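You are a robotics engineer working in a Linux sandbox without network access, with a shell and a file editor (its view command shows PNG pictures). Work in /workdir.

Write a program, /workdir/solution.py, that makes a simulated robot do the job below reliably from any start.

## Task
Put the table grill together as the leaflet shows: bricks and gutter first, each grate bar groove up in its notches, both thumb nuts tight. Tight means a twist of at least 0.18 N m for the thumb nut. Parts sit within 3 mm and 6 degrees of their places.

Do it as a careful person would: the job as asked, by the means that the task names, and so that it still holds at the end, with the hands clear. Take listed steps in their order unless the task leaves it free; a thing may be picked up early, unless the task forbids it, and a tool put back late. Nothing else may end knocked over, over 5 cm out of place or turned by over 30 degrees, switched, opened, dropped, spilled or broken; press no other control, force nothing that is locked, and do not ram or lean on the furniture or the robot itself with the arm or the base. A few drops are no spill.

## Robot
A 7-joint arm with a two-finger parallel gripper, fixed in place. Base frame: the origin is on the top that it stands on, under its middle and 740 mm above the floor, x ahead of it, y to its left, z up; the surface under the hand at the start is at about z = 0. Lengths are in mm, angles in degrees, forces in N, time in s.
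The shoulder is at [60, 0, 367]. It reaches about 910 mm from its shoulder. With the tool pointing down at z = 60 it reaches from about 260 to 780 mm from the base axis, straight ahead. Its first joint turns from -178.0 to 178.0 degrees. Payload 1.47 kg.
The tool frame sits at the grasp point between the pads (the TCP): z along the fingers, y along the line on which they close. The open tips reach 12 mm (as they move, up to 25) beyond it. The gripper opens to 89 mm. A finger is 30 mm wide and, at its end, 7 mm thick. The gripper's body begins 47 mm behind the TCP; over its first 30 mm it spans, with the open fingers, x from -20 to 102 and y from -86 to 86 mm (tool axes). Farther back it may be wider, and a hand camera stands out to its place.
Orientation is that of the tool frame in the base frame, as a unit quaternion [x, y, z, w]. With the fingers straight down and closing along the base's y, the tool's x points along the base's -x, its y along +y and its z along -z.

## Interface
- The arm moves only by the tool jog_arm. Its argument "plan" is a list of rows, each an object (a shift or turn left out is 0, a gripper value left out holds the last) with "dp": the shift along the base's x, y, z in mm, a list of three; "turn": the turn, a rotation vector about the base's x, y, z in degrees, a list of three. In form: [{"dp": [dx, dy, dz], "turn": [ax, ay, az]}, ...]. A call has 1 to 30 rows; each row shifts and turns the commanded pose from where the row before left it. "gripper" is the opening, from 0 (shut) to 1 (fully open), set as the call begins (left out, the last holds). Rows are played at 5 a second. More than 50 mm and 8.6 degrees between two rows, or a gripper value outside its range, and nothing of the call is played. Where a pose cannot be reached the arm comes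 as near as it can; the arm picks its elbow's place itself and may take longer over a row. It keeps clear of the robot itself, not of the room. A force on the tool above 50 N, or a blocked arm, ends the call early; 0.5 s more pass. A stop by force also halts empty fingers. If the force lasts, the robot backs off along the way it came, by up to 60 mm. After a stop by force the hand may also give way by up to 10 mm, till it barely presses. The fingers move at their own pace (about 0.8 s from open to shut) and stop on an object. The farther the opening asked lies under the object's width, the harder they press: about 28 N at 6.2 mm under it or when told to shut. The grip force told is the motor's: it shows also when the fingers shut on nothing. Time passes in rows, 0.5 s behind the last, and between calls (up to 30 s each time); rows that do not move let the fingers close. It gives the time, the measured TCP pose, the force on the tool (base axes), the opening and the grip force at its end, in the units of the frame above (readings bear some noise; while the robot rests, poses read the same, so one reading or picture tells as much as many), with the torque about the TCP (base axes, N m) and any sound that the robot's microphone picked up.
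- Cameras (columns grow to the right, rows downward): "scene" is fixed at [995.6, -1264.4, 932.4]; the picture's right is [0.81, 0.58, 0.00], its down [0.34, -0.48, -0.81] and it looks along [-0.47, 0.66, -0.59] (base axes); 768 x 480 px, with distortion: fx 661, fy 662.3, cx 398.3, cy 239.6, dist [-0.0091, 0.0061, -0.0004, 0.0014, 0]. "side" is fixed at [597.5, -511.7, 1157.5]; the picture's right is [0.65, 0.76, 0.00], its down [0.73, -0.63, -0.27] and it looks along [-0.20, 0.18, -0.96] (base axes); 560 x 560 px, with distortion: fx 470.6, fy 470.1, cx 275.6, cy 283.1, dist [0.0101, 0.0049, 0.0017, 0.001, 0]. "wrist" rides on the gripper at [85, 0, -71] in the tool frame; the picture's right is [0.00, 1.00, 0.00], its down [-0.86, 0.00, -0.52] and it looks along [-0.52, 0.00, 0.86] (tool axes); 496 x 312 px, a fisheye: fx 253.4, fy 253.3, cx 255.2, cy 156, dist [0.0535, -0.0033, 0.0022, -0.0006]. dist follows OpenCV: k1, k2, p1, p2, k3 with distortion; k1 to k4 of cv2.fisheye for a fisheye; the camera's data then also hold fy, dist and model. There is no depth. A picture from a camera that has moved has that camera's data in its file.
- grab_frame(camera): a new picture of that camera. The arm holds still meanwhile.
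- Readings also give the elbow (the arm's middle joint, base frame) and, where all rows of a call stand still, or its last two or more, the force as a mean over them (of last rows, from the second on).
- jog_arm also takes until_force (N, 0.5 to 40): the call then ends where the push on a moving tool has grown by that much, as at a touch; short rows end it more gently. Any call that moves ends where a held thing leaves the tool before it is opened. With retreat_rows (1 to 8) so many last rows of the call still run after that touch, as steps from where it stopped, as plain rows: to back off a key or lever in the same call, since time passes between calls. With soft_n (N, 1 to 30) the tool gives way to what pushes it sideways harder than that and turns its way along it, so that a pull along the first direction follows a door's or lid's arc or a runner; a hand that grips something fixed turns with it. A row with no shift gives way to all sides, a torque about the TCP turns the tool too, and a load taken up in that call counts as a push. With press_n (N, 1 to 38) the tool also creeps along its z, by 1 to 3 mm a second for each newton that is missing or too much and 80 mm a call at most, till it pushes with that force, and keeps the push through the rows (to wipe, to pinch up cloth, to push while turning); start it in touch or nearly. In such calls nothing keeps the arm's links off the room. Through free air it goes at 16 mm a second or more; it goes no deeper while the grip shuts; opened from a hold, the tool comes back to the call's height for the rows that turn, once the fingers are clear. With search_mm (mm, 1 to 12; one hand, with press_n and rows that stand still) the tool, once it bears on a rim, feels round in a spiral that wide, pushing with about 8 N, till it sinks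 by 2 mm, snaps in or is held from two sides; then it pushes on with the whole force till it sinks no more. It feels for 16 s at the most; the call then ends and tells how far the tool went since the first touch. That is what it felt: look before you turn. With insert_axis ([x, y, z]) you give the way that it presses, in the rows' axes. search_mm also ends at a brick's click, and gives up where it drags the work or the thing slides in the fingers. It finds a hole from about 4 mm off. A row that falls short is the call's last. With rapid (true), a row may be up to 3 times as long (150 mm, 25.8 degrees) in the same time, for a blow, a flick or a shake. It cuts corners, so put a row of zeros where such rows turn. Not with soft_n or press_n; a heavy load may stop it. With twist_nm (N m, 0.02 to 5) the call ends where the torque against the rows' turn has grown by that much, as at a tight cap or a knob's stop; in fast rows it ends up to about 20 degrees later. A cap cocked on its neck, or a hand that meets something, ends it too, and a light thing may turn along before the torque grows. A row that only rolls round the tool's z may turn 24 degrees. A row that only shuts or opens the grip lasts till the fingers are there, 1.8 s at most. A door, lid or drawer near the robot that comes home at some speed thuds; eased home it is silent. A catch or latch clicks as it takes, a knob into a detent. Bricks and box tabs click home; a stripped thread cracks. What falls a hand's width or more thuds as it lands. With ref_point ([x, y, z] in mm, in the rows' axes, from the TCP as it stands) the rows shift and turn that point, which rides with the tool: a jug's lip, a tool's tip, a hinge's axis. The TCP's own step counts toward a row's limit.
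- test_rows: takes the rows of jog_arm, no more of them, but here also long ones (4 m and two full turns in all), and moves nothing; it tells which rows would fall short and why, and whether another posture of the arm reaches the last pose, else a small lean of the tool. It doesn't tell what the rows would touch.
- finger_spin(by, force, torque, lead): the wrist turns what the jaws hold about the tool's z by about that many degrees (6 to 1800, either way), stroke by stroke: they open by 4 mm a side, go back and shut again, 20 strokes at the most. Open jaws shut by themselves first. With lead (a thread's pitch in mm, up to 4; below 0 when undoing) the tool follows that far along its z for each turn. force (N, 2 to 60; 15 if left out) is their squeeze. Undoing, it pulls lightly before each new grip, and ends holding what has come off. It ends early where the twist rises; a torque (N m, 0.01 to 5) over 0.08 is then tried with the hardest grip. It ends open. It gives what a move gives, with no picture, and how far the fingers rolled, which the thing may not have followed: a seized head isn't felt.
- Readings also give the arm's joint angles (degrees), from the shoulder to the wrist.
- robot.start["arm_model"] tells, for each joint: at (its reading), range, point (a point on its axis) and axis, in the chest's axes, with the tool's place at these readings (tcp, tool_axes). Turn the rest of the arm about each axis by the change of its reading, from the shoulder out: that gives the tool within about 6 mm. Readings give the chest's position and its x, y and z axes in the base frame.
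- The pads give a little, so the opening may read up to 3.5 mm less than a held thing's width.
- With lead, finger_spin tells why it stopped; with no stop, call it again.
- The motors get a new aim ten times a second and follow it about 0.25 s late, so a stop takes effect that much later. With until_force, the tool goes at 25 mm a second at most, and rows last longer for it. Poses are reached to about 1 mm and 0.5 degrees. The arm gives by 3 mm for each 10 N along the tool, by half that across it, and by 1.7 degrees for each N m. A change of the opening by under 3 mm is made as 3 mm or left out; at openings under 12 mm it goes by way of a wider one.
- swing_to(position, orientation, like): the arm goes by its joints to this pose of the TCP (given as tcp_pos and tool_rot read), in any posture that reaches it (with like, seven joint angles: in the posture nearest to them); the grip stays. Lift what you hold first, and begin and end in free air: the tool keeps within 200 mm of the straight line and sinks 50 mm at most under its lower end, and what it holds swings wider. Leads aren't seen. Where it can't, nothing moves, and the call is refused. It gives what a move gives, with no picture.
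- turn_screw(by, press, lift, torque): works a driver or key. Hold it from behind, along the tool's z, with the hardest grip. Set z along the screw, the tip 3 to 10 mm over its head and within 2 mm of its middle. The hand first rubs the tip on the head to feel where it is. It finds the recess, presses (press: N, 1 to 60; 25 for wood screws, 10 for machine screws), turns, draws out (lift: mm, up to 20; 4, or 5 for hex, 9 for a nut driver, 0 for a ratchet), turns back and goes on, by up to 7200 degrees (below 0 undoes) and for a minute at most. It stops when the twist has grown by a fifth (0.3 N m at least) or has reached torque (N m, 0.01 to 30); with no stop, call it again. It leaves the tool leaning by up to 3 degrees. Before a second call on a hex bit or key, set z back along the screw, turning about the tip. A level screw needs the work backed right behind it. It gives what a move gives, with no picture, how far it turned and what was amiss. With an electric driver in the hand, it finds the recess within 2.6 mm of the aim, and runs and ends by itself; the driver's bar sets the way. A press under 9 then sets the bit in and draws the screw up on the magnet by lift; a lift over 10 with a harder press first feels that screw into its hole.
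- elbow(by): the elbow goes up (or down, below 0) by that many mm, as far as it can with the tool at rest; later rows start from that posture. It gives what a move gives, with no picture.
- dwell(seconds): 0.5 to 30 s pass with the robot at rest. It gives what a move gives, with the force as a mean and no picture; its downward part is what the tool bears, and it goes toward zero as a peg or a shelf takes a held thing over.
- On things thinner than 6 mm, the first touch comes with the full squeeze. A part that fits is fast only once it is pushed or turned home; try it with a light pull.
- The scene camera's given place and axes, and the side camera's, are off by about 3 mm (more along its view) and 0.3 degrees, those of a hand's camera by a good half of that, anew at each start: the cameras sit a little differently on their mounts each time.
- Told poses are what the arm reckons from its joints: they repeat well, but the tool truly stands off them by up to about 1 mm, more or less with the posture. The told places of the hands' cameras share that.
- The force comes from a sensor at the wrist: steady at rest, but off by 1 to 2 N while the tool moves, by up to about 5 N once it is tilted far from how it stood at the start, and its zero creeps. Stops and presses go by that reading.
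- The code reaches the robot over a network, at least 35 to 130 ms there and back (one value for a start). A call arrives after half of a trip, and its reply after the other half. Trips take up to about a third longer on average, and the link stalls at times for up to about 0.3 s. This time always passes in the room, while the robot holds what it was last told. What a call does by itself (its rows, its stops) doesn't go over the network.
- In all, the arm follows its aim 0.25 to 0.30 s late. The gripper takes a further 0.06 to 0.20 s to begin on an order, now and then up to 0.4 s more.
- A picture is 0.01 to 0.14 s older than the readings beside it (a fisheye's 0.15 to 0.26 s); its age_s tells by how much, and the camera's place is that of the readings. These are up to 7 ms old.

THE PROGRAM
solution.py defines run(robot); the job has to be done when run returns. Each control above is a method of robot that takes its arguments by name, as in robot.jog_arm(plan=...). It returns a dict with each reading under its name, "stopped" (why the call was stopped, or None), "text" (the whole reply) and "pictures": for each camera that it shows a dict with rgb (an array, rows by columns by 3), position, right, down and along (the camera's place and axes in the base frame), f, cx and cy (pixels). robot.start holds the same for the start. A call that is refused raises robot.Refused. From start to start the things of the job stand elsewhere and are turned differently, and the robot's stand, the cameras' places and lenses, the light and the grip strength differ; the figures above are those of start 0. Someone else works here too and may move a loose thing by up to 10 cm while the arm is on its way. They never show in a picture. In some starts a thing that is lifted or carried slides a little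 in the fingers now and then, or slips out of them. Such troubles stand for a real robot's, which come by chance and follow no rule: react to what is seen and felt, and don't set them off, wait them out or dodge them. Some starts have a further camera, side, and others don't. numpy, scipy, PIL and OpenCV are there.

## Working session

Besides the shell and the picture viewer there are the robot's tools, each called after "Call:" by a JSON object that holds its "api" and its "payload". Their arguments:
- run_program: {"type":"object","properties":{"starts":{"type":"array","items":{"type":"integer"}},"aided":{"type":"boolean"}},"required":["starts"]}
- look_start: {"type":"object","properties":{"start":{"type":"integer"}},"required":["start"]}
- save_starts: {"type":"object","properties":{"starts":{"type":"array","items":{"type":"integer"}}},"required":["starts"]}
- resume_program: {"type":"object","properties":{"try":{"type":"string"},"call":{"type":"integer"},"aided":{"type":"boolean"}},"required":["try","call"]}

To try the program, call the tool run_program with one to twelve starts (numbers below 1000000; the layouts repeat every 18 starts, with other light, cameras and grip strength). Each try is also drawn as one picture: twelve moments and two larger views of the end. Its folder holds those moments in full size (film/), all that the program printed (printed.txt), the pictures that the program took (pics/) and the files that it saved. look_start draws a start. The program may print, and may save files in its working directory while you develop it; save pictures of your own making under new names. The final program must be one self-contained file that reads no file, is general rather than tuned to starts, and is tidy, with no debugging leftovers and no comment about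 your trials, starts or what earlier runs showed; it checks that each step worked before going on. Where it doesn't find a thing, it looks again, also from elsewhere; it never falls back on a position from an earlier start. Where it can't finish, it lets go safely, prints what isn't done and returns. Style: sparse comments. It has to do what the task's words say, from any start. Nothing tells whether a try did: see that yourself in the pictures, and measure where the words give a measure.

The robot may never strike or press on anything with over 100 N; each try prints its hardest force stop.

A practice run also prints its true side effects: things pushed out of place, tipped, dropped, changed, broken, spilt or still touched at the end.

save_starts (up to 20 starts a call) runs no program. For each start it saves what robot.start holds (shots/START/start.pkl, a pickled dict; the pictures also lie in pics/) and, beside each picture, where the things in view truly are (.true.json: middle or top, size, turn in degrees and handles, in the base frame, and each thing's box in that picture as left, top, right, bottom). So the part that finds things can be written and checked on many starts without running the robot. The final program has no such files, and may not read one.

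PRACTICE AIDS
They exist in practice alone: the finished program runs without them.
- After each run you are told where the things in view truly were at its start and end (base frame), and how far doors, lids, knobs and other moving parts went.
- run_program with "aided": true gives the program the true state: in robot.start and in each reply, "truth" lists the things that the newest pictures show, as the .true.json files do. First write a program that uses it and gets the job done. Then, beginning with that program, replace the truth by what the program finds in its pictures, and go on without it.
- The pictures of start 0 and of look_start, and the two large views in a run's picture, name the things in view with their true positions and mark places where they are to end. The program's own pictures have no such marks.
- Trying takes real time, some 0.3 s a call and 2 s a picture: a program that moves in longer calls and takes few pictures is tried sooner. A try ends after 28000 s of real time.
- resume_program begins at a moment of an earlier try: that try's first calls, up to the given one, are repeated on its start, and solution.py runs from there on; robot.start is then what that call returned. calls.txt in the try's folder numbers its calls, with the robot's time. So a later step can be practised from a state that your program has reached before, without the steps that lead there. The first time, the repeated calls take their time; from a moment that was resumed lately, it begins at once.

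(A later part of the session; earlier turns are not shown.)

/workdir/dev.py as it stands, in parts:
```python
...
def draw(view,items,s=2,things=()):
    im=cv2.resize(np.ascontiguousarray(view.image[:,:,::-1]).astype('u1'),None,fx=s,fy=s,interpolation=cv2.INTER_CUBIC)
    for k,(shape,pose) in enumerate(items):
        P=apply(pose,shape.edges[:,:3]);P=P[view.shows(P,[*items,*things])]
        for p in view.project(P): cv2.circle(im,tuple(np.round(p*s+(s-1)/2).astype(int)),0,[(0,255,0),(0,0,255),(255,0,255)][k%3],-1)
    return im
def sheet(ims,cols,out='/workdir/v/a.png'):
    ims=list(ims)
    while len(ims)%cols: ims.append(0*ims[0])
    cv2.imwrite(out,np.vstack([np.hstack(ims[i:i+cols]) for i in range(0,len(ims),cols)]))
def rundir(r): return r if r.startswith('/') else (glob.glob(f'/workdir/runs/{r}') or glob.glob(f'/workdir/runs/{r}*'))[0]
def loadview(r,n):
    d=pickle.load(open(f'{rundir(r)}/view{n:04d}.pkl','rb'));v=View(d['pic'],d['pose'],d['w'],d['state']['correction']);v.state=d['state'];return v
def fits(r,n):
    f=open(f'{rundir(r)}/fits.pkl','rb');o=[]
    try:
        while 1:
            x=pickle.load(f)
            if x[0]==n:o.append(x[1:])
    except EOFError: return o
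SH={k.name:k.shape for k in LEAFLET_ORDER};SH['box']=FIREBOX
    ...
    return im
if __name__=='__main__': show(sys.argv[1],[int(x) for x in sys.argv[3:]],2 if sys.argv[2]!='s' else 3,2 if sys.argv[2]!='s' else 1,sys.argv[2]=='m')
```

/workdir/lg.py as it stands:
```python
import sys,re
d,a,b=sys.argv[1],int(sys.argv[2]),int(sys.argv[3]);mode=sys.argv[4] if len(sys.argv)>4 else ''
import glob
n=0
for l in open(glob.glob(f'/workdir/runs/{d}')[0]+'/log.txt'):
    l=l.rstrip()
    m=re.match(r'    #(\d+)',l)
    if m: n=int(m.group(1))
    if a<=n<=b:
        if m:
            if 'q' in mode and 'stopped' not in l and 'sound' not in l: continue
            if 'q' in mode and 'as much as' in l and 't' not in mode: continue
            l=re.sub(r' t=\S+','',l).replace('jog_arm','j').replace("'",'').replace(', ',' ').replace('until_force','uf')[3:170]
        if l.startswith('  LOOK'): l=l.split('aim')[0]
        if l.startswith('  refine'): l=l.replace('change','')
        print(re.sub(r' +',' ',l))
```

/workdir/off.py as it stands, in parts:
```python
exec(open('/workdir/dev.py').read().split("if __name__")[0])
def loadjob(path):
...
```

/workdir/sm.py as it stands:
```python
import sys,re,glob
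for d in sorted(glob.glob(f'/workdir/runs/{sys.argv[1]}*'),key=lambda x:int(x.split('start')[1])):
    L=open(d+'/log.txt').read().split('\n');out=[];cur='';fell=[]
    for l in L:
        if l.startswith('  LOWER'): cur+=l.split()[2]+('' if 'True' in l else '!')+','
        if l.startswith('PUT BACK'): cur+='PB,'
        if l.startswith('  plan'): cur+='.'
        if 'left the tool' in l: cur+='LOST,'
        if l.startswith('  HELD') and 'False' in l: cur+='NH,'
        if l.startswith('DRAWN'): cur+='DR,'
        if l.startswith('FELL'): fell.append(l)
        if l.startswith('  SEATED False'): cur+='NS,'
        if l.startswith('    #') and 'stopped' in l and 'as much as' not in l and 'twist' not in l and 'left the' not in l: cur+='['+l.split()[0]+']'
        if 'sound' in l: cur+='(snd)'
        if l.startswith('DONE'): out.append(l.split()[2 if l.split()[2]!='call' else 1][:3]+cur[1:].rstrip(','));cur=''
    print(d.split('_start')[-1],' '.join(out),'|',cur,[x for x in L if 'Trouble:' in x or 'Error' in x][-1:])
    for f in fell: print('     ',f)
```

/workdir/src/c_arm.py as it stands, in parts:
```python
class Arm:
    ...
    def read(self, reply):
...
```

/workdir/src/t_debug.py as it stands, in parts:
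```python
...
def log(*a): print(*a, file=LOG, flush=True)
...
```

Call:
{"api": "run_program", "payload": {"starts": [30,31,32,33,34,35,36,37,38,39,40,41], "aided": true}}

```text
start 30: the program ran to its end; ended at 236 s after 141 calls; force stops 0; side effects: none; picture: runs/025_start30/film.png
truly, at the start (base frame, mm): grill firebox middle [267.0, -361.0, 58.0], turned 101.0 degrees; firebrick middle [468.0, -519.0, 11.0], turned 177.0 degrees; firebrick middle [474.0, -428.0, 11.0], turned -179.0 degrees; firebrick middle [469.0, -335.0, 11.0], turned -172.0 degrees; fat gutter middle [243.0, 25.0, 11.0], turned 179.0 degrees; notched rail middle [309.0, -122.0, 20.0], turned 174.0 degrees; notched rail middle [314.0, -77.0, 20.0], turned 174.0 degrees; wind shield middle [319.0, -32.0, 50.0], turned 174.0 degrees; grate bar middle [399.0, -674.0, 18.0], turned -175.0 degrees; grate bar middle [364.0, -677.0, 18.0], turned -175.0 degrees; grate bar middle [328.0, -680.0, 18.0], turned -175.0 degrees; grate bar middle [292.0, -683.0, 18.0], turned -175.0 degrees; grate bar middle [256.0, -686.0, 18.0], turned -175.0 degrees; grate bar middle [220.0, -689.0, 18.0], turned -175.0 degrees; grate bar middle [184.0, -692.0, 18.0], turned -175.0 degrees; grate bar middle [148.0, -695.0, 18.0], turned -175.0 degrees
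truly, at the end (base frame, mm): grill firebox middle [267.0, -361.0, 58.0], turned 101.0 degrees; firebrick middle [247.0, -366.0, 40.0], turned -79.0 degrees; firebrick middle [262.0, -443.0, 40.0], turned 101.0 degrees; firebrick middle [232.0, -289.0, 40.0], turned -79.0 degrees; fat gutter middle [347.0, 47.0, 11.0], turned 179.0 degrees; notched rail middle [309.0, -122.0, 20.0], turned 174.0 degrees; notched rail middle [314.0, -77.0, 20.0], turned 174.0 degrees; wind shield middle [319.0, -32.0, 50.0], turned 174.0 degrees; grate bar middle [399.0, -674.0, 18.0], turned -175.0 degrees; grate bar middle [364.0, -677.0, 18.0], turned -175.0 degrees; grate bar middle [328.0, -680.0, 18.0], turned -175.0 degrees; grate bar middle [292.0, -683.0, 18.0], turned -175.0 degrees; grate bar middle [256.0, -686.0, 18.0], turned -175.0 degrees; grate bar middle [220.0, -689.0, 18.0], turned -175.0 degrees; grate bar middle [184.0, -692.0, 18.0], turned -175.0 degrees; grate bar middle [148.0, -695.0, 18.0], turned -175.0 degrees
approach
    raise Trouble(f"no {kind.name} was found")
<run_path>.Trouble: no fat gutter was found

start 31: the program ran to its end; ended at 867 s after 552 calls; force stops 0; side effects: none; picture: runs/025_start31/film.png
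truly, at the start (base frame, mm): grill firebox middle [274.0, -320.0, 58.0], turned 89.0 degrees; firebrick middle [462.0, -479.0, 11.0], turned -173.0 degrees; firebrick middle [486.0, -388.0, 11.0], turned 174.0 degrees; firebrick middle [470.0, -287.0, 11.0], turned -169.0 degrees; fat gutter middle [274.0, 118.0, 11.0], turned 178.0 degrees; notched rail middle [320.0, -79.0, 20.0], turned 171.0 degrees; notched rail middle [327.0, -34.0, 20.0], turned 171.0 degrees; wind shield middle [334.0, 11.0, 50.0], turned 171.0 degrees; grate bar middle [496.0, -637.0, 18.0], turned -179.0 degrees; grate bar middle [460.0, -638.0, 18.0], turned -179.0 degrees; grate bar middle [424.0, -639.0, 18.0], turned -179.0 degrees; grate bar middle [388.0, -640.0, 18.0], turned -179.0 degrees; grate bar middle [352.0, -641.0, 18.0], turned -179.0 degrees; grate bar middle [316.0, -642.0, 18.0], turned -179.0 degrees; grate bar middle [280.0, -643.0, 18.0], turned -179.0 degrees; grate bar middle [244.0, -644.0, 18.0], turned -179.0 degrees
truly, at the end (base frame, mm): grill firebox middle [274.0, -320.0, 58.0], turned 89.0 degrees; firebrick middle [254.0, -320.0, 40.0], turned -91.0 degrees; firebrick middle [252.0, -398.0, 40.0], turned 88.0 degrees; firebrick middle [256.0, -241.0, 40.0], turned -91.0 degrees; fat gutter middle [370.0, -321.0, 57.0], turned -91.0 degrees; notched rail middle [319.0, -320.0, 79.0], turned 89.0 degrees; notched rail middle [229.0, -319.0, 79.0], turned 89.0 degrees; wind shield middle [334.0, 11.0, 50.0], turned 171.0 degrees; grate bar middle [271.0, -425.0, 90.0], turned 89.0 degrees; grate bar middle [272.0, -395.0, 90.0], turned 89.0 degrees; grate bar middle [273.0, -365.0, 90.0], turned 89.0 degrees; grate bar middle [273.0, -335.0,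 90.0], turned 89.0 degrees; grate bar middle [275.0, -305.0, 90.0], turned 89.0 degrees; grate bar middle [274.0, -275.0, 90.0], turned -91.0 degrees; grate bar middle [276.0, -245.0, 90.0], turned -91.0 degrees; grate bar middle [276.0, -215.0, 90.0], turned -91.0 degrees
pproach
    raise Trouble(f"no {kind.name} was found")
<run_path>.Trouble: no wind shield was found

start 32: the program ran to its end; ended at 362 s after 222 calls; force stops 2, the hardest at 83 N; side effects: none; picture: runs/025_start32/film.png
truly, at the start (base frame, mm): grill firebox middle [278.0, -290.0, 58.0], turned 88.0 degrees; firebrick middle [492.0, -469.0, 11.0], turned 177.0 degrees; firebrick middle [483.0, -368.0, 11.0], turned -177.0 degrees; firebrick middle [461.0, -290.0, 11.0], turned -175.0 degrees; fat gutter middle [281.0, 89.0, 11.0], turned -179.0 degrees; notched rail middle [267.0, -59.0, 20.0], turned 177.0 degrees; notched rail middle [269.0, -14.0, 20.0], turned 177.0 degrees; wind shield middle [271.0, 32.0, 50.0], turned 177.0 degrees; grate bar middle [397.0, -586.0, 18.0], turned -176.0 degrees; grate bar middle [361.0, -588.0, 18.0], turned -176.0 degrees; grate bar middle [325.0, -591.0, 18.0], turned -176.0 degrees; grate bar middle [289.0, -593.0, 18.0], turned -176.0 degrees; grate bar middle [253.0, -596.0, 18.0], turned -176.0 degrees; grate bar middle [217.0, -598.0, 18.0], turned -176.0 degrees; grate bar middle [181.0, -601.0, 18.0], turned -176.0 degrees; grate bar middle [145.0, -603.0, 18.0], turned -176.0 degrees
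truly, at the end (base frame, mm): grill firebox middle [278.0, -290.0, 58.0], turned 88.0 degrees; firebrick middle [257.0, -291.0, 40.0], turned -92.0 degrees; firebrick middle [255.0, -370.0, 40.0], turned 88.0 degrees; firebrick middle [259.0, -211.0, 40.0], turned -92.0 degrees; fat gutter middle [281.0, 89.0, 11.0], turned -179.0 degrees; notched rail middle [267.0, -59.0, 20.0], turned 177.0 degrees; notched rail middle [269.0, -14.0, 20.0], turned 177.0 degrees; wind shield middle [271.0, 32.0, 50.0], turned 177.0 degrees; grate bar middle [397.0, -586.0, 18.0], turned -176.0 degrees; grate bar middle [361.0, -588.0, 18.0], turned -176.0 degrees; grate bar middle [325.0, -591.0, 18.0], turned -176.0 degrees; grate bar middle [289.0, -593.0, 18.0], turned -176.0 degrees; grate bar middle [253.0, -596.0, 18.0], turned -176.0 degrees; grate bar middle [217.0, -598.0, 18.0], turned -176.0 degrees; grate bar middle [181.0, -601.0, 18.0], turned -176.0 degrees; grate bar middle [145.0, -603.0, 18.0], turned -176.0 degrees
approach
    raise Trouble(f"no {kind.name} was found")
<run_path>.Trouble: no fat gutter was found

start 33: the program ran to its end; ended at 317 s after 190 calls; force stops 0; side effects: none; picture: runs/025_start33/film.png
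truly, at the start (base frame, mm): grill firebox middle [255.0, -345.0, 58.0], turned 89.0 degrees; firebrick middle [458.0, -508.0, 11.0], turned 178.0 degrees; firebrick middle [491.0, -425.0, 11.0], turned -172.0 degrees; firebrick middle [436.0, -343.0, 11.0], turned 166.0 degrees; fat gutter middle [345.0, 49.0, 11.0], turned -178.0 degrees; notched rail middle [303.0, -113.0, 20.0], turned -177.0 degrees; notched rail middle [300.0, -68.0, 20.0], turned -177.0 degrees; wind shield middle [298.0, -22.0, 50.0], turned -177.0 degrees; grate bar middle [428.0, -695.0, 18.0], turned 169.0 degrees; grate bar middle [392.0, -688.0, 18.0], turned 169.0 degrees; grate bar middle [357.0, -681.0, 18.0], turned 169.0 degrees; grate bar middle [322.0, -674.0, 18.0], turned 169.0 degrees; grate bar middle [286.0, -667.0, 18.0], turned 169.0 degrees; grate bar middle [251.0, -661.0, 18.0], turned 169.0 degrees; grate bar middle [216.0, -654.0, 18.0], turned 169.0 degrees; grate bar middle [180.0, -647.0, 18.0], turned 169.0 degrees
truly, at the end (base frame, mm): grill firebox middle [255.0, -345.0, 58.0], turned 89.0 degrees; firebrick middle [235.0, -345.0, 40.0], turned 89.0 degrees; firebrick middle [233.0, -423.0, 40.0], turned 89.0 degrees; firebrick middle [237.0, -267.0, 40.0], turned 88.0 degrees; fat gutter middle [350.0, -347.0, 57.0], turned 89.0 degrees; notched rail middle [303.0, -113.0, 20.0], turned -177.0 degrees; notched rail middle [300.0, -68.0, 20.0], turned -177.0 degrees; wind shield middle [298.0, -22.0, 50.0], turned -177.0 degrees; grate bar middle [428.0, -695.0, 18.0], turned 169.0 degrees; grate bar middle [392.0, -688.0, 18.0], turned 169.0 degrees; grate bar middle [357.0, -681.0, 18.0], turned 169.0 degrees; grate bar middle [322.0, -674.0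, 18.0], turned 169.0 degrees; grate bar middle [286.0, -667.0, 18.0], turned 169.0 degrees; grate bar middle [251.0, -661.0, 18.0], turned 169.0 degrees; grate bar middle [216.0, -654.0, 18.0], turned 169.0 degrees; grate bar middle [180.0, -647.0, 18.0], turned 169.0 degrees
approach
    raise Trouble(f"no {kind.name} was found")
<run_path>.Trouble: no fat gutter was found

start 34: the program ran to its end; ended at 862 s after 546 calls; force stops 0; side effects: none; picture: runs/025_start34/film.png
truly, at the start (base frame, mm): grill firebox middle [258.0, -308.0, 58.0], turned 85.0 degrees; firebrick middle [479.0, -471.0, 11.0], turned 175.0 degrees; firebrick middle [464.0, -385.0, 11.0], turned 160.0 degrees; firebrick middle [486.0, -290.0, 11.0], turned 178.0 degrees; fat gutter middle [274.0, 100.0, 11.0], turned -172.0 degrees; notched rail middle [329.0, -67.0, 20.0], turned 179.0 degrees; notched rail middle [330.0, -23.0, 20.0], turned 179.0 degrees; wind shield middle [330.0, 23.0, 50.0], turned 179.0 degrees; grate bar middle [402.0, -619.0, 18.0], turned -180.0 degrees; grate bar middle [366.0, -620.0, 18.0], turned -180.0 degrees; grate bar middle [330.0, -620.0, 18.0], turned -180.0 degrees; grate bar middle [294.0, -620.0, 18.0], turned -180.0 degrees; grate bar middle [258.0, -620.0, 18.0], turned -180.0 degrees; grate bar middle [222.0, -620.0, 18.0], turned -180.0 degrees; grate bar middle [186.0, -621.0, 18.0], turned -180.0 degrees; grate bar middle [150.0, -621.0, 18.0], turned -180.0 degrees
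truly, at the end (base frame, mm): grill firebox middle [258.0, -308.0, 58.0], turned 85.0 degrees; firebrick middle [238.0, -307.0, 40.0], turned -95.0 degrees; firebrick middle [231.0, -384.0, 40.0], turned 85.0 degrees; firebrick middle [244.0, -228.0, 40.0], turned -95.0 degrees; fat gutter middle [353.0, -315.0, 57.0], turned 85.0 degrees; notched rail middle [302.0, -311.0, 79.0], turned 85.0 degrees; notched rail middle [213.0, -304.0, 79.0], turned 85.0 degrees; wind shield middle [152.0, -299.0, 109.0], turned 85.0 degrees; grate bar middle [248.0, -412.0, 90.0], turned 85.0 degrees; grate bar middle [252.0, -383.0, 90.0], turned 85.0 degrees; grate bar middle [253.0, -353.0, 90.0], turned 85.0 degrees; grate bar middle [256.0, -323.0, 90.0], turned 85.0 degrees; grate bar middle [260.0, -293.0, 90.0], turned -95.0 degrees; grate bar middle [261.0, -263.0, 90.0], turned -95.0 degrees; grate bar middle [264.0, -233.0, 90.0], turned -95.0 degrees; grate bar middle [267.0, -203.0, 90.0], turned -95.0 degrees
pproach
    raise Trouble(f"no {kind.name} was found")
<run_path>.Trouble: no wind shield was found

start 35: the program ran to its end; ended at 1650 s after 858 calls; force stops 0; side effects: none; picture: runs/025_start35/film.png
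truly, at the start (base frame, mm): grill firebox middle [275.0, -308.0, 58.0], turned 95.0 degrees; firebrick middle [487.0, -475.0, 11.0], turned 173.0 degrees; firebrick middle [462.0, -384.0, 11.0], turned 170.0 degrees; firebrick middle [488.0, -284.0, 11.0], turned -173.0 degrees; fat gutter middle [303.0, 95.0, 11.0], turned 174.0 degrees; notched rail middle [293.0, -68.0, 20.0], turned -178.0 degrees; notched rail middle [291.0, -23.0, 20.0], turned -178.0 degrees; wind shield middle [290.0, 23.0, 50.0], turned -178.0 degrees; grate bar middle [398.0, -613.0, 18.0], turned -174.0 degrees; grate bar middle [362.0, -617.0, 18.0], turned -174.0 degrees; grate bar middle [326.0, -621.0, 18.0], turned -174.0 degrees; grate bar middle [290.0, -625.0, 18.0], turned -174.0 degrees; grate bar middle [255.0, -629.0, 18.0], turned -174.0 degrees; grate bar middle [219.0, -632.0, 18.0], turned -174.0 degrees; grate bar middle [183.0, -636.0, 18.0], turned -174.0 degrees; grate bar middle [147.0, -640.0, 18.0], turned -174.0 degrees
truly, at the end (base frame, mm): grill firebox middle [275.0, -308.0, 58.0], turned 95.0 degrees; firebrick middle [255.0, -311.0, 40.0], turned -85.0 degrees; firebrick middle [262.0, -388.0, 40.0], turned 95.0 degrees; firebrick middle [248.0, -232.0, 40.0], turned -85.0 degrees; fat gutter middle [370.0, -299.0, 57.0], turned 95.0 degrees; notched rail middle [319.0, -304.0, 79.0], turned 95.0 degrees; notched rail middle [230.0, -312.0, 79.0], turned 95.0 degrees; wind shield middle [168.0, -318.0, 109.0], turned 95.0 degrees; grate bar middle [284.0, -413.0, 90.0], turned 95.0 degrees; grate bar middle [281.0, -383.0, 90.0], turned 95.0 degrees; grate bar middle [279.0, -353.0, 90.0], turned 95.0 degrees; grate bar middle [276.0, -324.0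, 90.0], turned 95.0 degrees; grate bar middle [274.0, -293.0, 90.0], turned -85.0 degrees; grate bar middle [271.0, -264.0, 90.0], turned -85.0 degrees; grate bar middle [269.0, -234.0, 90.0], turned -85.0 degrees; grate bar middle [266.0, -203.0, 90.0], turned -85.0 degrees

start 36: the program ran to its end; ended at 208 s after 113 calls; force stops 0; side effects: none; picture: runs/025_start36/film.png
truly, at the start (base frame, mm): grill firebox middle [273.0, -298.0, 58.0], turned 85.0 degrees; firebrick middle [457.0, -461.0, 11.0], turned -177.0 degrees; firebrick middle [488.0, -374.0, 11.0], turned 174.0 degrees; firebrick middle [483.0, -288.0, 11.0], turned -179.0 degrees; fat gutter middle [235.0, 107.0, 11.0], turned -177.0 degrees; notched rail middle [314.0, -58.0, 20.0], turned 176.0 degrees; notched rail middle [317.0, -13.0, 20.0], turned 176.0 degrees; wind shield middle [320.0, 32.0, 50.0], turned 176.0 degrees; grate bar middle [483.0, -606.0, 18.0], turned -175.0 degrees; grate bar middle [447.0, -610.0, 18.0], turned -175.0 degrees; grate bar middle [412.0, -613.0, 18.0], turned -175.0 degrees; grate bar middle [376.0, -616.0, 18.0], turned -175.0 degrees; grate bar middle [340.0, -620.0, 18.0], turned -175.0 degrees; grate bar middle [304.0, -623.0, 18.0], turned -175.0 degrees; grate bar middle [268.0, -626.0, 18.0], turned -175.0 degrees; grate bar middle [232.0, -630.0, 18.0], turned -175.0 degrees
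truly, at the end (base frame, mm): grill firebox middle [273.0, -298.0, 58.0], turned 85.0 degrees; firebrick middle [253.0, -296.0, 40.0], turned -96.0 degrees; firebrick middle [245.0, -375.0, 40.0], turned 85.0 degrees; firebrick middle [260.0, -217.0, 40.0], turned -95.0 degrees; fat gutter middle [235.0, 107.0, 11.0], turned -177.0 degrees; notched rail middle [314.0, -58.0, 20.0], turned 176.0 degrees; notched rail middle [317.0, -13.0, 20.0], turned 176.0 degrees; wind shield middle [320.0, 32.0, 50.0], turned 176.0 degrees; grate bar middle [483.0, -606.0, 18.0], turned -175.0 degrees; grate bar middle [447.0, -610.0, 18.0], turned -175.0 degrees; grate bar middle [412.0, -613.0, 18.0], turned -175.0 degrees; grate bar middle [376.0, -616.0, 18.0], turned -175.0 degrees; grate bar middle [340.0, -620.0, 18.0], turned -175.0 degrees; grate bar middle [304.0, -623.0, 18.0], turned -175.0 degrees; grate bar middle [268.0, -626.0, 18.0], turned -175.0 degrees; grate bar middle [232.0, -630.0, 18.0], turned -175.0 degrees
84, in swing
    raise Trouble("a pose is out of reach")
<run_path>.Trouble: a pose is out of reach

start 37: the program ran to its end; ended at 323 s after 199 calls; force stops 0; side effects: none; picture: runs/025_start37/film.png
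truly, at the start (base frame, mm): grill firebox middle [288.0, -323.0, 58.0], turned 92.0 degrees; firebrick middle [485.0, -478.0, 11.0], turned -180.0 degrees; firebrick middle [466.0, -401.0, 11.0], turned -178.0 degrees; firebrick middle [488.0, -284.0, 11.0], turned -178.0 degrees; fat gutter middle [292.0, 111.0, 11.0], turned 177.0 degrees; notched rail middle [269.0, -69.0, 20.0], turned 168.0 degrees; notched rail middle [278.0, -25.0, 20.0], turned 168.0 degrees; wind shield middle [288.0, 20.0, 50.0], turned 168.0 degrees; grate bar middle [421.0, -635.0, 18.0], turned -177.0 degrees; grate bar middle [385.0, -637.0, 18.0], turned -177.0 degrees; grate bar middle [350.0, -639.0, 18.0], turned -177.0 degrees; grate bar middle [314.0, -641.0, 18.0], turned -177.0 degrees; grate bar middle [278.0, -643.0, 18.0], turned -177.0 degrees; grate bar middle [242.0, -645.0, 18.0], turned -177.0 degrees; grate bar middle [206.0, -646.0, 18.0], turned -177.0 degrees; grate bar middle [170.0, -648.0, 18.0], turned -177.0 degrees
truly, at the end (base frame, mm): grill firebox middle [288.0, -323.0, 58.0], turned 92.0 degrees; firebrick middle [268.0, -324.0, 40.0], turned -88.0 degrees; firebrick middle [270.0, -403.0, 40.0], turned 92.0 degrees; firebrick middle [264.0, -245.0, 40.0], turned -88.0 degrees; fat gutter middle [292.0, 111.0, 11.0], turned 177.0 degrees; notched rail middle [269.0, -69.0, 20.0], turned 168.0 degrees; notched rail middle [278.0, -25.0, 20.0], turned 168.0 degrees; wind shield middle [288.0, 20.0, 50.0], turned 168.0 degrees; grate bar middle [421.0, -635.0, 18.0], turned -177.0 degrees; grate bar middle [385.0, -637.0, 18.0], turned -177.0 degrees; grate bar middle [350.0, -639.0, 18.0], turned -177.0 degrees; grate bar middle [314.0, -641.0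, 18.0], turned -177.0 degrees; grate bar middle [278.0, -643.0, 18.0], turned -177.0 degrees; grate bar middle [242.0, -645.0, 18.0], turned -177.0 degrees; grate bar middle [206.0, -646.0, 18.0], turned -177.0 degrees; grate bar middle [170.0, -648.0, 18.0], turned -177.0 degrees
approach
    raise Trouble(f"no {kind.name} was found")
<run_path>.Trouble: no fat gutter was found

start 38: the program ran to its end; ended at 1480 s after 728 calls; force stops 0; side effects: none; picture: runs/025_start38/film.png
truly, at the start (base frame, mm): grill firebox middle [256.0, -311.0, 58.0], turned 85.0 degrees; firebrick middle [479.0, -464.0, 11.0], turned -171.0 degrees; firebrick middle [471.0, -371.0, 11.0], turned 169.0 degrees; firebrick middle [463.0, -285.0, 11.0], turned 168.0 degrees; fat gutter middle [268.0, 108.0, 11.0], turned -174.0 degrees; notched rail middle [302.0, -72.0, 20.0], turned -174.0 degrees; notched rail middle [297.0, -27.0, 20.0], turned -174.0 degrees; wind shield middle [292.0, 18.0, 50.0], turned -174.0 degrees; grate bar middle [476.0, -646.0, 18.0], turned 176.0 degrees; grate bar middle [440.0, -644.0, 18.0], turned 176.0 degrees; grate bar middle [405.0, -641.0, 18.0], turned 176.0 degrees; grate bar middle [369.0, -639.0, 18.0], turned 176.0 degrees; grate bar middle [333.0, -636.0, 18.0], turned 176.0 degrees; grate bar middle [297.0, -634.0, 18.0], turned 176.0 degrees; grate bar middle [261.0, -631.0, 18.0], turned 176.0 degrees; grate bar middle [225.0, -629.0, 18.0], turned 176.0 degrees
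truly, at the end (base frame, mm): grill firebox middle [255.0, -311.0, 58.0], turned 85.0 degrees; firebrick middle [234.0, -309.0, 40.0], turned -96.0 degrees; firebrick middle [228.0, -387.0, 40.0], turned 85.0 degrees; firebrick middle [243.0, -231.0, 40.0], turned -96.0 degrees; fat gutter middle [351.0, -320.0, 57.0], turned -95.0 degrees; notched rail middle [300.0, -315.0, 79.0], turned 85.0 degrees; notched rail middle [210.0, -306.0, 79.0], turned 84.0 degrees; wind shield middle [147.0, -301.0, 109.0], turned 85.0 degrees; grate bar middle [245.0, -416.0, 90.0], turned 84.0 degrees; grate bar middle [248.0, -386.0, 90.0], turned 85.0 degrees; grate bar middle [251.0, -356.0, 90.0], turned 84.0 degrees; grate bar middle [254.0, -326.0, 90.0], turned 84.0 degrees; grate bar middle [257.0, -296.0, 90.0], turned 85.0 degrees; grate bar middle [259.0, -266.0, 90.0], turned -96.0 degrees; grate bar middle [262.0, -235.0, 90.0], turned -95.0 degrees; grate bar middle [265.0, -207.0, 90.0], turned -96.0 degrees

start 39: the program ran to its end; ended at 167 s after 95 calls; force stops 0; side effects: none; picture: runs/025_start39/film.png
truly, at the start (base frame, mm): grill firebox middle [243.0, -357.0, 58.0], turned 86.0 degrees; firebrick middle [451.0, -509.0, 11.0], turned -177.0 degrees; firebrick middle [482.0, -419.0, 11.0], turned 179.0 degrees; firebrick middle [435.0, -347.0, 11.0], turned 180.0 degrees; fat gutter middle [255.0, 56.0, 11.0], turned -178.0 degrees; notched rail middle [287.0, -111.0, 20.0], turned 179.0 degrees; notched rail middle [288.0, -66.0, 20.0], turned 179.0 degrees; wind shield middle [289.0, -20.0, 50.0], turned 179.0 degrees; grate bar middle [422.0, -676.0, 18.0], turned -178.0 degrees; grate bar middle [386.0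, -677.0, 18.0], turned -178.0 degrees; grate bar middle [350.0, -678.0, 18.0], turned -178.0 degrees; grate bar middle [314.0, -680.0, 18.0], turned -178.0 degrees; grate bar middle [278.0, -681.0, 18.0], turned -178.0 degrees; grate bar middle [242.0, -682.0, 18.0], turned -178.0 degrees; grate bar middle [206.0, -683.0, 18.0], turned -178.0 degrees; grate bar middle [170.0, -685.0, 18.0], turned -178.0 degrees
truly, at the end (base frame, mm): grill firebox middle [243.0, -357.0, 58.0], turned 86.0 degrees; firebrick middle [223.0, -357.0, 40.0], turned -94.0 degrees; firebrick middle [218.0, -434.0, 40.0], turned 86.0 degrees; firebrick middle [229.0, -277.0, 40.0], turned 86.0 degrees; fat gutter middle [255.0, 56.0, 11.0], turned -178.0 degrees; notched rail middle [287.0, -111.0, 20.0], turned 179.0 degrees; notched rail middle [288.0, -66.0, 20.0], turned 179.0 degrees; wind shield middle [289.0, -20.0, 50.0], turned 179.0 degrees; grate bar middle [422.0, -676.0, 18.0], turned -178.0 degrees; grate bar middle [386.0, -677.0, 18.0], turned -178.0 degrees; grate bar middle [350.0, -678.0, 18.0], turned -178.0 degrees; grate bar middle [314.0, -680.0, 18.0], turned -178.0 degrees; grate bar middle [278.0, -681.0, 18.0], turned -178.0 degrees; grate bar middle [242.0, -682.0, 18.0], turned -178.0 degrees; grate bar middle [206.0, -683.0, 18.0], turned -178.0 degrees; grate bar middle [170.0, -685.0, 18.0], turned -178.0 degrees
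84, in swing
    raise Trouble("a pose is out of reach")
<run_path>.Trouble: a pose is out of reach

start 40: the program ran to its end; ended at 1184 s after 726 calls; force stops 0; side effects: none; picture: runs/025_start40/film.png
truly, at the start (base frame, mm): grill firebox middle [314.0, -294.0, 58.0], turned 95.0 degrees; firebrick middle [532.0, -466.0, 11.0], turned 178.0 degrees; firebrick middle [505.0, -376.0, 11.0], turned 168.0 degrees; firebrick middle [499.0, -281.0, 11.0], turned 175.0 degrees; fat gutter middle [338.0, 99.0, 11.0], turned -179.0 degrees; notched rail middle [362.0, -65.0, 20.0], turned -176.0 degrees; notched rail middle [359.0, -21.0, 20.0], turned -176.0 degrees; wind shield middle [356.0, 25.0, 50.0], turned -176.0 degrees; grate bar middle [520.0, -638.0, 18.0], turned 169.0 degrees; grate bar middle [485.0, -632.0, 18.0], turned 169.0 degrees; grate bar middle [449.0, -625.0, 18.0], turned 169.0 degrees; grate bar middle [414.0, -618.0, 18.0], turned 169.0 degrees; grate bar middle [379.0, -612.0, 18.0], turned 169.0 degrees; grate bar middle [343.0, -605.0, 18.0], turned 169.0 degrees; grate bar middle [308.0, -598.0, 18.0], turned 169.0 degrees; grate bar middle [272.0, -592.0, 18.0], turned 169.0 degrees
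truly, at the end (base frame, mm): grill firebox middle [314.0, -294.0, 58.0], turned 95.0 degrees; firebrick middle [294.0, -296.0, 40.0], turned -85.0 degrees; firebrick middle [300.0, -375.0, 40.0], turned 94.0 degrees; firebrick middle [287.0, -218.0, 40.0], turned -86.0 degrees; fat gutter middle [410.0, -287.0, 57.0], turned 95.0 degrees; notched rail middle [359.0, -291.0, 79.0], turned 95.0 degrees; notched rail middle [270.0, -299.0, 79.0], turned 95.0 degrees; wind shield middle [356.0, 25.0, 50.0], turned -176.0 degrees; grate bar middle [323.0, -400.0, 90.0], turned 94.0 degrees; grate bar middle [321.0, -370.0, 90.0], turned 94.0 degrees; grate bar middle [318.0, -340.0, 90.0], turned 95.0 degrees; grate bar middle [315.0, -310.0, 90.0], turned 94.0 degrees; grate bar middle [313.0, -280.0, 90.0], turned 95.0 degrees; grate bar middle [311.0, -250.0, 90.0], turned 95.0 degrees; grate bar middle [308.0, -220.0, 90.0], turned -85.0 degrees; grate bar middle [307.0, -193.0, 93.0], turned -85.0 degrees
 approach
    raise Trouble(f"no {kind.name} was found")
<run_path>.Trouble: no grate bar was found

start 41: the program ran to its end; ended at 737 s after 477 calls; force stops 0; side effects: none; picture: runs/025_start41/film.png
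truly, at the start (base frame, mm): grill firebox middle [310.0, -313.0, 58.0], turned 85.0 degrees; firebrick middle [537.0, -467.0, 11.0], turned 169.0 degrees; firebrick middle [492.0, -375.0, 11.0], turned -177.0 degrees; firebrick middle [536.0, -303.0, 11.0], turned 178.0 degrees; fat gutter middle [302.0, 105.0, 11.0], turned -173.0 degrees; notched rail middle [311.0, -62.0, 20.0], turned -174.0 degrees; notched rail middle [306.0, -17.0, 20.0], turned -174.0 degrees; wind shield middle [301.0, 28.0, 50.0], turned -174.0 degrees; grate bar middle [474.0, -645.0, 18.0], turned 176.0 degrees; grate bar middle [438.0, -643.0, 18.0], turned 176.0 degrees; grate bar middle [402.0, -640.0, 18.0], turned 176.0 degrees; grate bar middle [366.0, -638.0, 18.0], turned 176.0 degrees; grate bar middle [330.0, -636.0, 18.0], turned 176.0 degrees; grate bar middle [294.0, -633.0, 18.0], turned 176.0 degrees; grate bar middle [258.0, -631.0, 18.0], turned 176.0 degrees; grate bar middle [222.0, -629.0, 18.0], turned 176.0 degrees
truly, at the end (base frame, mm): grill firebox middle [310.0, -313.0, 58.0], turned 85.0 degrees; firebrick middle [290.0, -312.0, 40.0], turned -95.0 degrees; firebrick middle [283.0, -389.0, 40.0], turned -95.0 degrees; firebrick middle [297.0, -233.0, 40.0], turned -95.0 degrees; fat gutter middle [406.0, -323.0, 57.0], turned 85.0 degrees; notched rail middle [354.0, -317.0, 79.0], turned 85.0 degrees; notched rail middle [265.0, -309.0, 79.0], turned 85.0 degrees; wind shield middle [301.0, 28.0, 50.0], turned -174.0 degrees; grate bar middle [299.0, -418.0, 90.0], turned 85.0 degrees; grate bar middle [302.0, -388.0, 90.0], turned 85.0 degrees; grate bar middle [305.0, -358.0, 90.0], turned 85.0 degrees; grate bar middle [307.0, -328.0, 90.0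], turned 85.0 degrees; grate bar middle [311.0, -298.0, 90.0], turned 85.0 degrees; grate bar middle [314.0, -268.0, 90.0], turned -95.0 degrees; grate bar middle [316.0, -239.0, 90.0], turned -95.0 degrees; grate bar middle [320.0, -208.0, 90.0], turned -95.0 degrees
pproach
    raise Trouble(f"no {kind.name} was found")
<run_path>.Trouble: no wind shield was found
```

```bash
cd /workdir && python sm.py 025 | cut -c1-330; python lg.py 025_start37 92 125 q | cut -c1-150 | head -50
```

```text
30 fir1 fir1 fir1 | DR,....... ['<run_path>.Trouble: no fat gutter was found']
31 fir1 fir1 firNH,.DR,.1 gutNH,.1 rai3 raiNH,.3 bar2 bar1 bar1 bar2 bar.1 bar.....3 bar1 bar1 | ........ ['<run_path>.Trouble: no wind shield was found']
32 fir5 fir3 firNH,..5 | .NH,.[#149]NH,.[#160]NH,. ['<run_path>.Trouble: no fat gutter was found']
33 fir1 fir1 fir1 | .NH,.1,NS,NH,. ['<run_path>.Trouble: no fat gutter was found']
34 fir1 fir1 firNH,..1 gutNH,.1 rai9 rai15 bar1 bar1 bar1 bar1 bar1 bar1 bar1 bar1 | ..5,NS,NH,. ['<run_path>.Trouble: no wind shield was found']
35 fir1 fir1 fir1 gutNH,.2 rai1 rai4 bar1 bar1 bar1 bar1 bar1 bar1 bar1 bar1 shiNH,.15 han1 han21!,1,PB,.21!,1,PB,.19 nut21!,1,PB,.10 nut1 |  []
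36 fir1 fir1 fir1 |  ['<run_path>.Trouble: a pose is out of reach']
37 fir2 fir1 fir2 | ........ ['<run_path>.Trouble: no fat gutter was found']
38 fir3 fir1 fir1 gut2 rai4 raiNH,.3 bar1 bar2 bar1 bar1 bar1 bar1 bar1 bar1 shi21!,2,PB,.NH,.21!,5,PB,.8 han1 han1 nut10 nut1 |  []
39 fir1 fir1 fir1 |  ['<run_path>.Trouble: a pose is out of reach']
40 fir5 fir1 firLOST,.4 gutNH,.13 rai6 rai9 bar1 bar1 bar1 bar1 barNH,.1 bar1 bar1 | .LOST,..NH,.20,NS,NH,........ ['<run_path>.Trouble: no grate bar was found']
      FELL 104 firebrick from [ 499. -281.   24.] home [ 499. -282.   -0.] ([497.0, -281.0, 11.0], 176.0, 0)
      FELL 461 grate bar from [ 272. -592.  152.] home [ 273. -593.   12.] ([296.0, -592.0, 20.0], 158.0, 90)
41 fir1 fir1 fir1 gut.NH,.1 rai3 rai7 bar3 bar1 bar1 bar1 bar1 barLOST,.1 bar1 bar1 | ........ ['<run_path>.Trouble: no wind shield was found']
      FELL 325 grate bar from [ 295. -634.   36.] home [ 295. -634.   12.] ([294.0, -633.0, 18.0], 176.0, 0)
 LOOK 94 
 refine firebrick share 0.98 [ 0.2 0.14 -0.43 0. -0.09 -0.21] at [ 269.74 -402.61 29.1 ] 91.69
 SEATED True
DONE firebrick call 94 real 211
 plan firebrick grip 1 take psi -178 give psi -88
 LOOK 98 
 search firebrick [1.86]
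 refine firebrick share 0.69 [-1.29 -0.91 -0. 0. -0. -0.11] at [ 488.78 -283.53 -0. ] -177.73
 LOOK 101 
 refine firebrick share 0.85 [-0.06 -0.29 -0. -0. 0. 0.03] at [ 488.82 -283.24 -0. ] -177.70
 THERE firebrick True
 HELD True
 LOOK 108 
 TRUE in hand firebrick [ 0.57 -0.24 25.5 ] yaw 0 tilt 0
 refine firebrick share 0.99 [-0.29 0.09 1.12 0.01 0.05 -0.05] at [ 264.62 -243.95 153.78] -88.01
 INHAND firebrick 0 lifted
 refine box share 0.74 [ 0.26 -0.06 0. -0. -0. -0.03] at [ 267.3 -323.2 0.02] 91.86
 box off [ 0.26 -0.06 -0.03]
 TRY uvz [0.27 0.27 5.38] rot [-0.19 0.04 0.13] F [-0.8 0.13 -1.8 ] M [-0.01 -0.12 0.01]
 TRY uvz [ 0.28 0.47 -1.42] rot [-0.19 0.04 0.13] F [-0.39 0.41 -0.4 ] M [-0.03 -0.08 0.01]
 LOWER True 2
 LOOK 118 
 refine firebrick share 0.98 [ 0.98 -0.27 -0.43 0. -0.09 -0.08] at [ 264.39 -245.09 29.07] -88.18
 SEATED True
DONE firebrick call 118 real 255
 plan fat gutter grip 0 take psi -3 give psi 92
 LOOK 122 
 search fat gutter [0.8]
 refine fat gutter share 0.16 [ 0.47 0.46 -0. 0. 0. -0.07] at [287.57 110.8 -0. ] -3.14
 slide 0.00
 refine fat gutter share 0.21 [ 0.03 -0.02 -0. 0. 0. 0.01] at [287.6 110.79 -0. ] -3.13
 search fat gutter [0.8]
 refine fat gutter share 0.16 [ 0.47 0.46 -0. 0. 0. -0.07] at [287.57 110.8 -0. ] -3.14
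 slide 0.00
 refine fat gutter share 0.21 [ 0.03 -0.02 -0. 0. 0. 0.01] at [287.6 110.79 -0. ] -3.13
 LOOK 125 
 search fat gutter [0.93]
 refine fat gutter share 0.64 [ 1.03 0.32 -0. -0. -0. -0.23] at [290.98 110.81 -0. ] -3.09
 slide 0.00
 refine fat gutter share 0.64 [ 0.01 -0. -0. -0. -0. 0. ] at [290.99 110.8 -0. ] -3.09
```

```bash
cd /workdir && rm -f v/a.png; grep -n "LOOK\|plan wind" runs/025_start31/log.txt | grep -A2 "plan wind" | head -3 | cut -c1-80; python - <<'E'
exec(open('/workdir/dev.py').read().split("if __name__")[0])
import re
def first(r,key,k=0):
    L=open(rundir(r)+'/log.txt').read();i=L.index(key);return int(re.findall(r'LOOK (\d+)',L[i:])[k])
ims=[]
for r,n in [('025_start37',122),('025_start37',125),('025_start31',first('025_start31','plan wind')),('025_start31',first('025_start31','plan wind',1))]:
    v=loadview(r,n);im=draw(v,[(SH[k],q) for k,p,q in fits(r,n)][-1:],2);cv2.putText(im,f'{r} {n}',(4,16),0,0.5,(0,255,255),1);ims.append(im)
sheet(ims,2)
E
```

```text
1197:  plan wind shield grip 0 take psi -9 give psi -91
1201:  LOOK 475 aim error [-0.05 -0.17 -0.07 -0.1   0.14  0.12]
1212:  LOOK 478 aim error [ 0.03 -0.4   0.18  0.    0.02 -0.  ]
```

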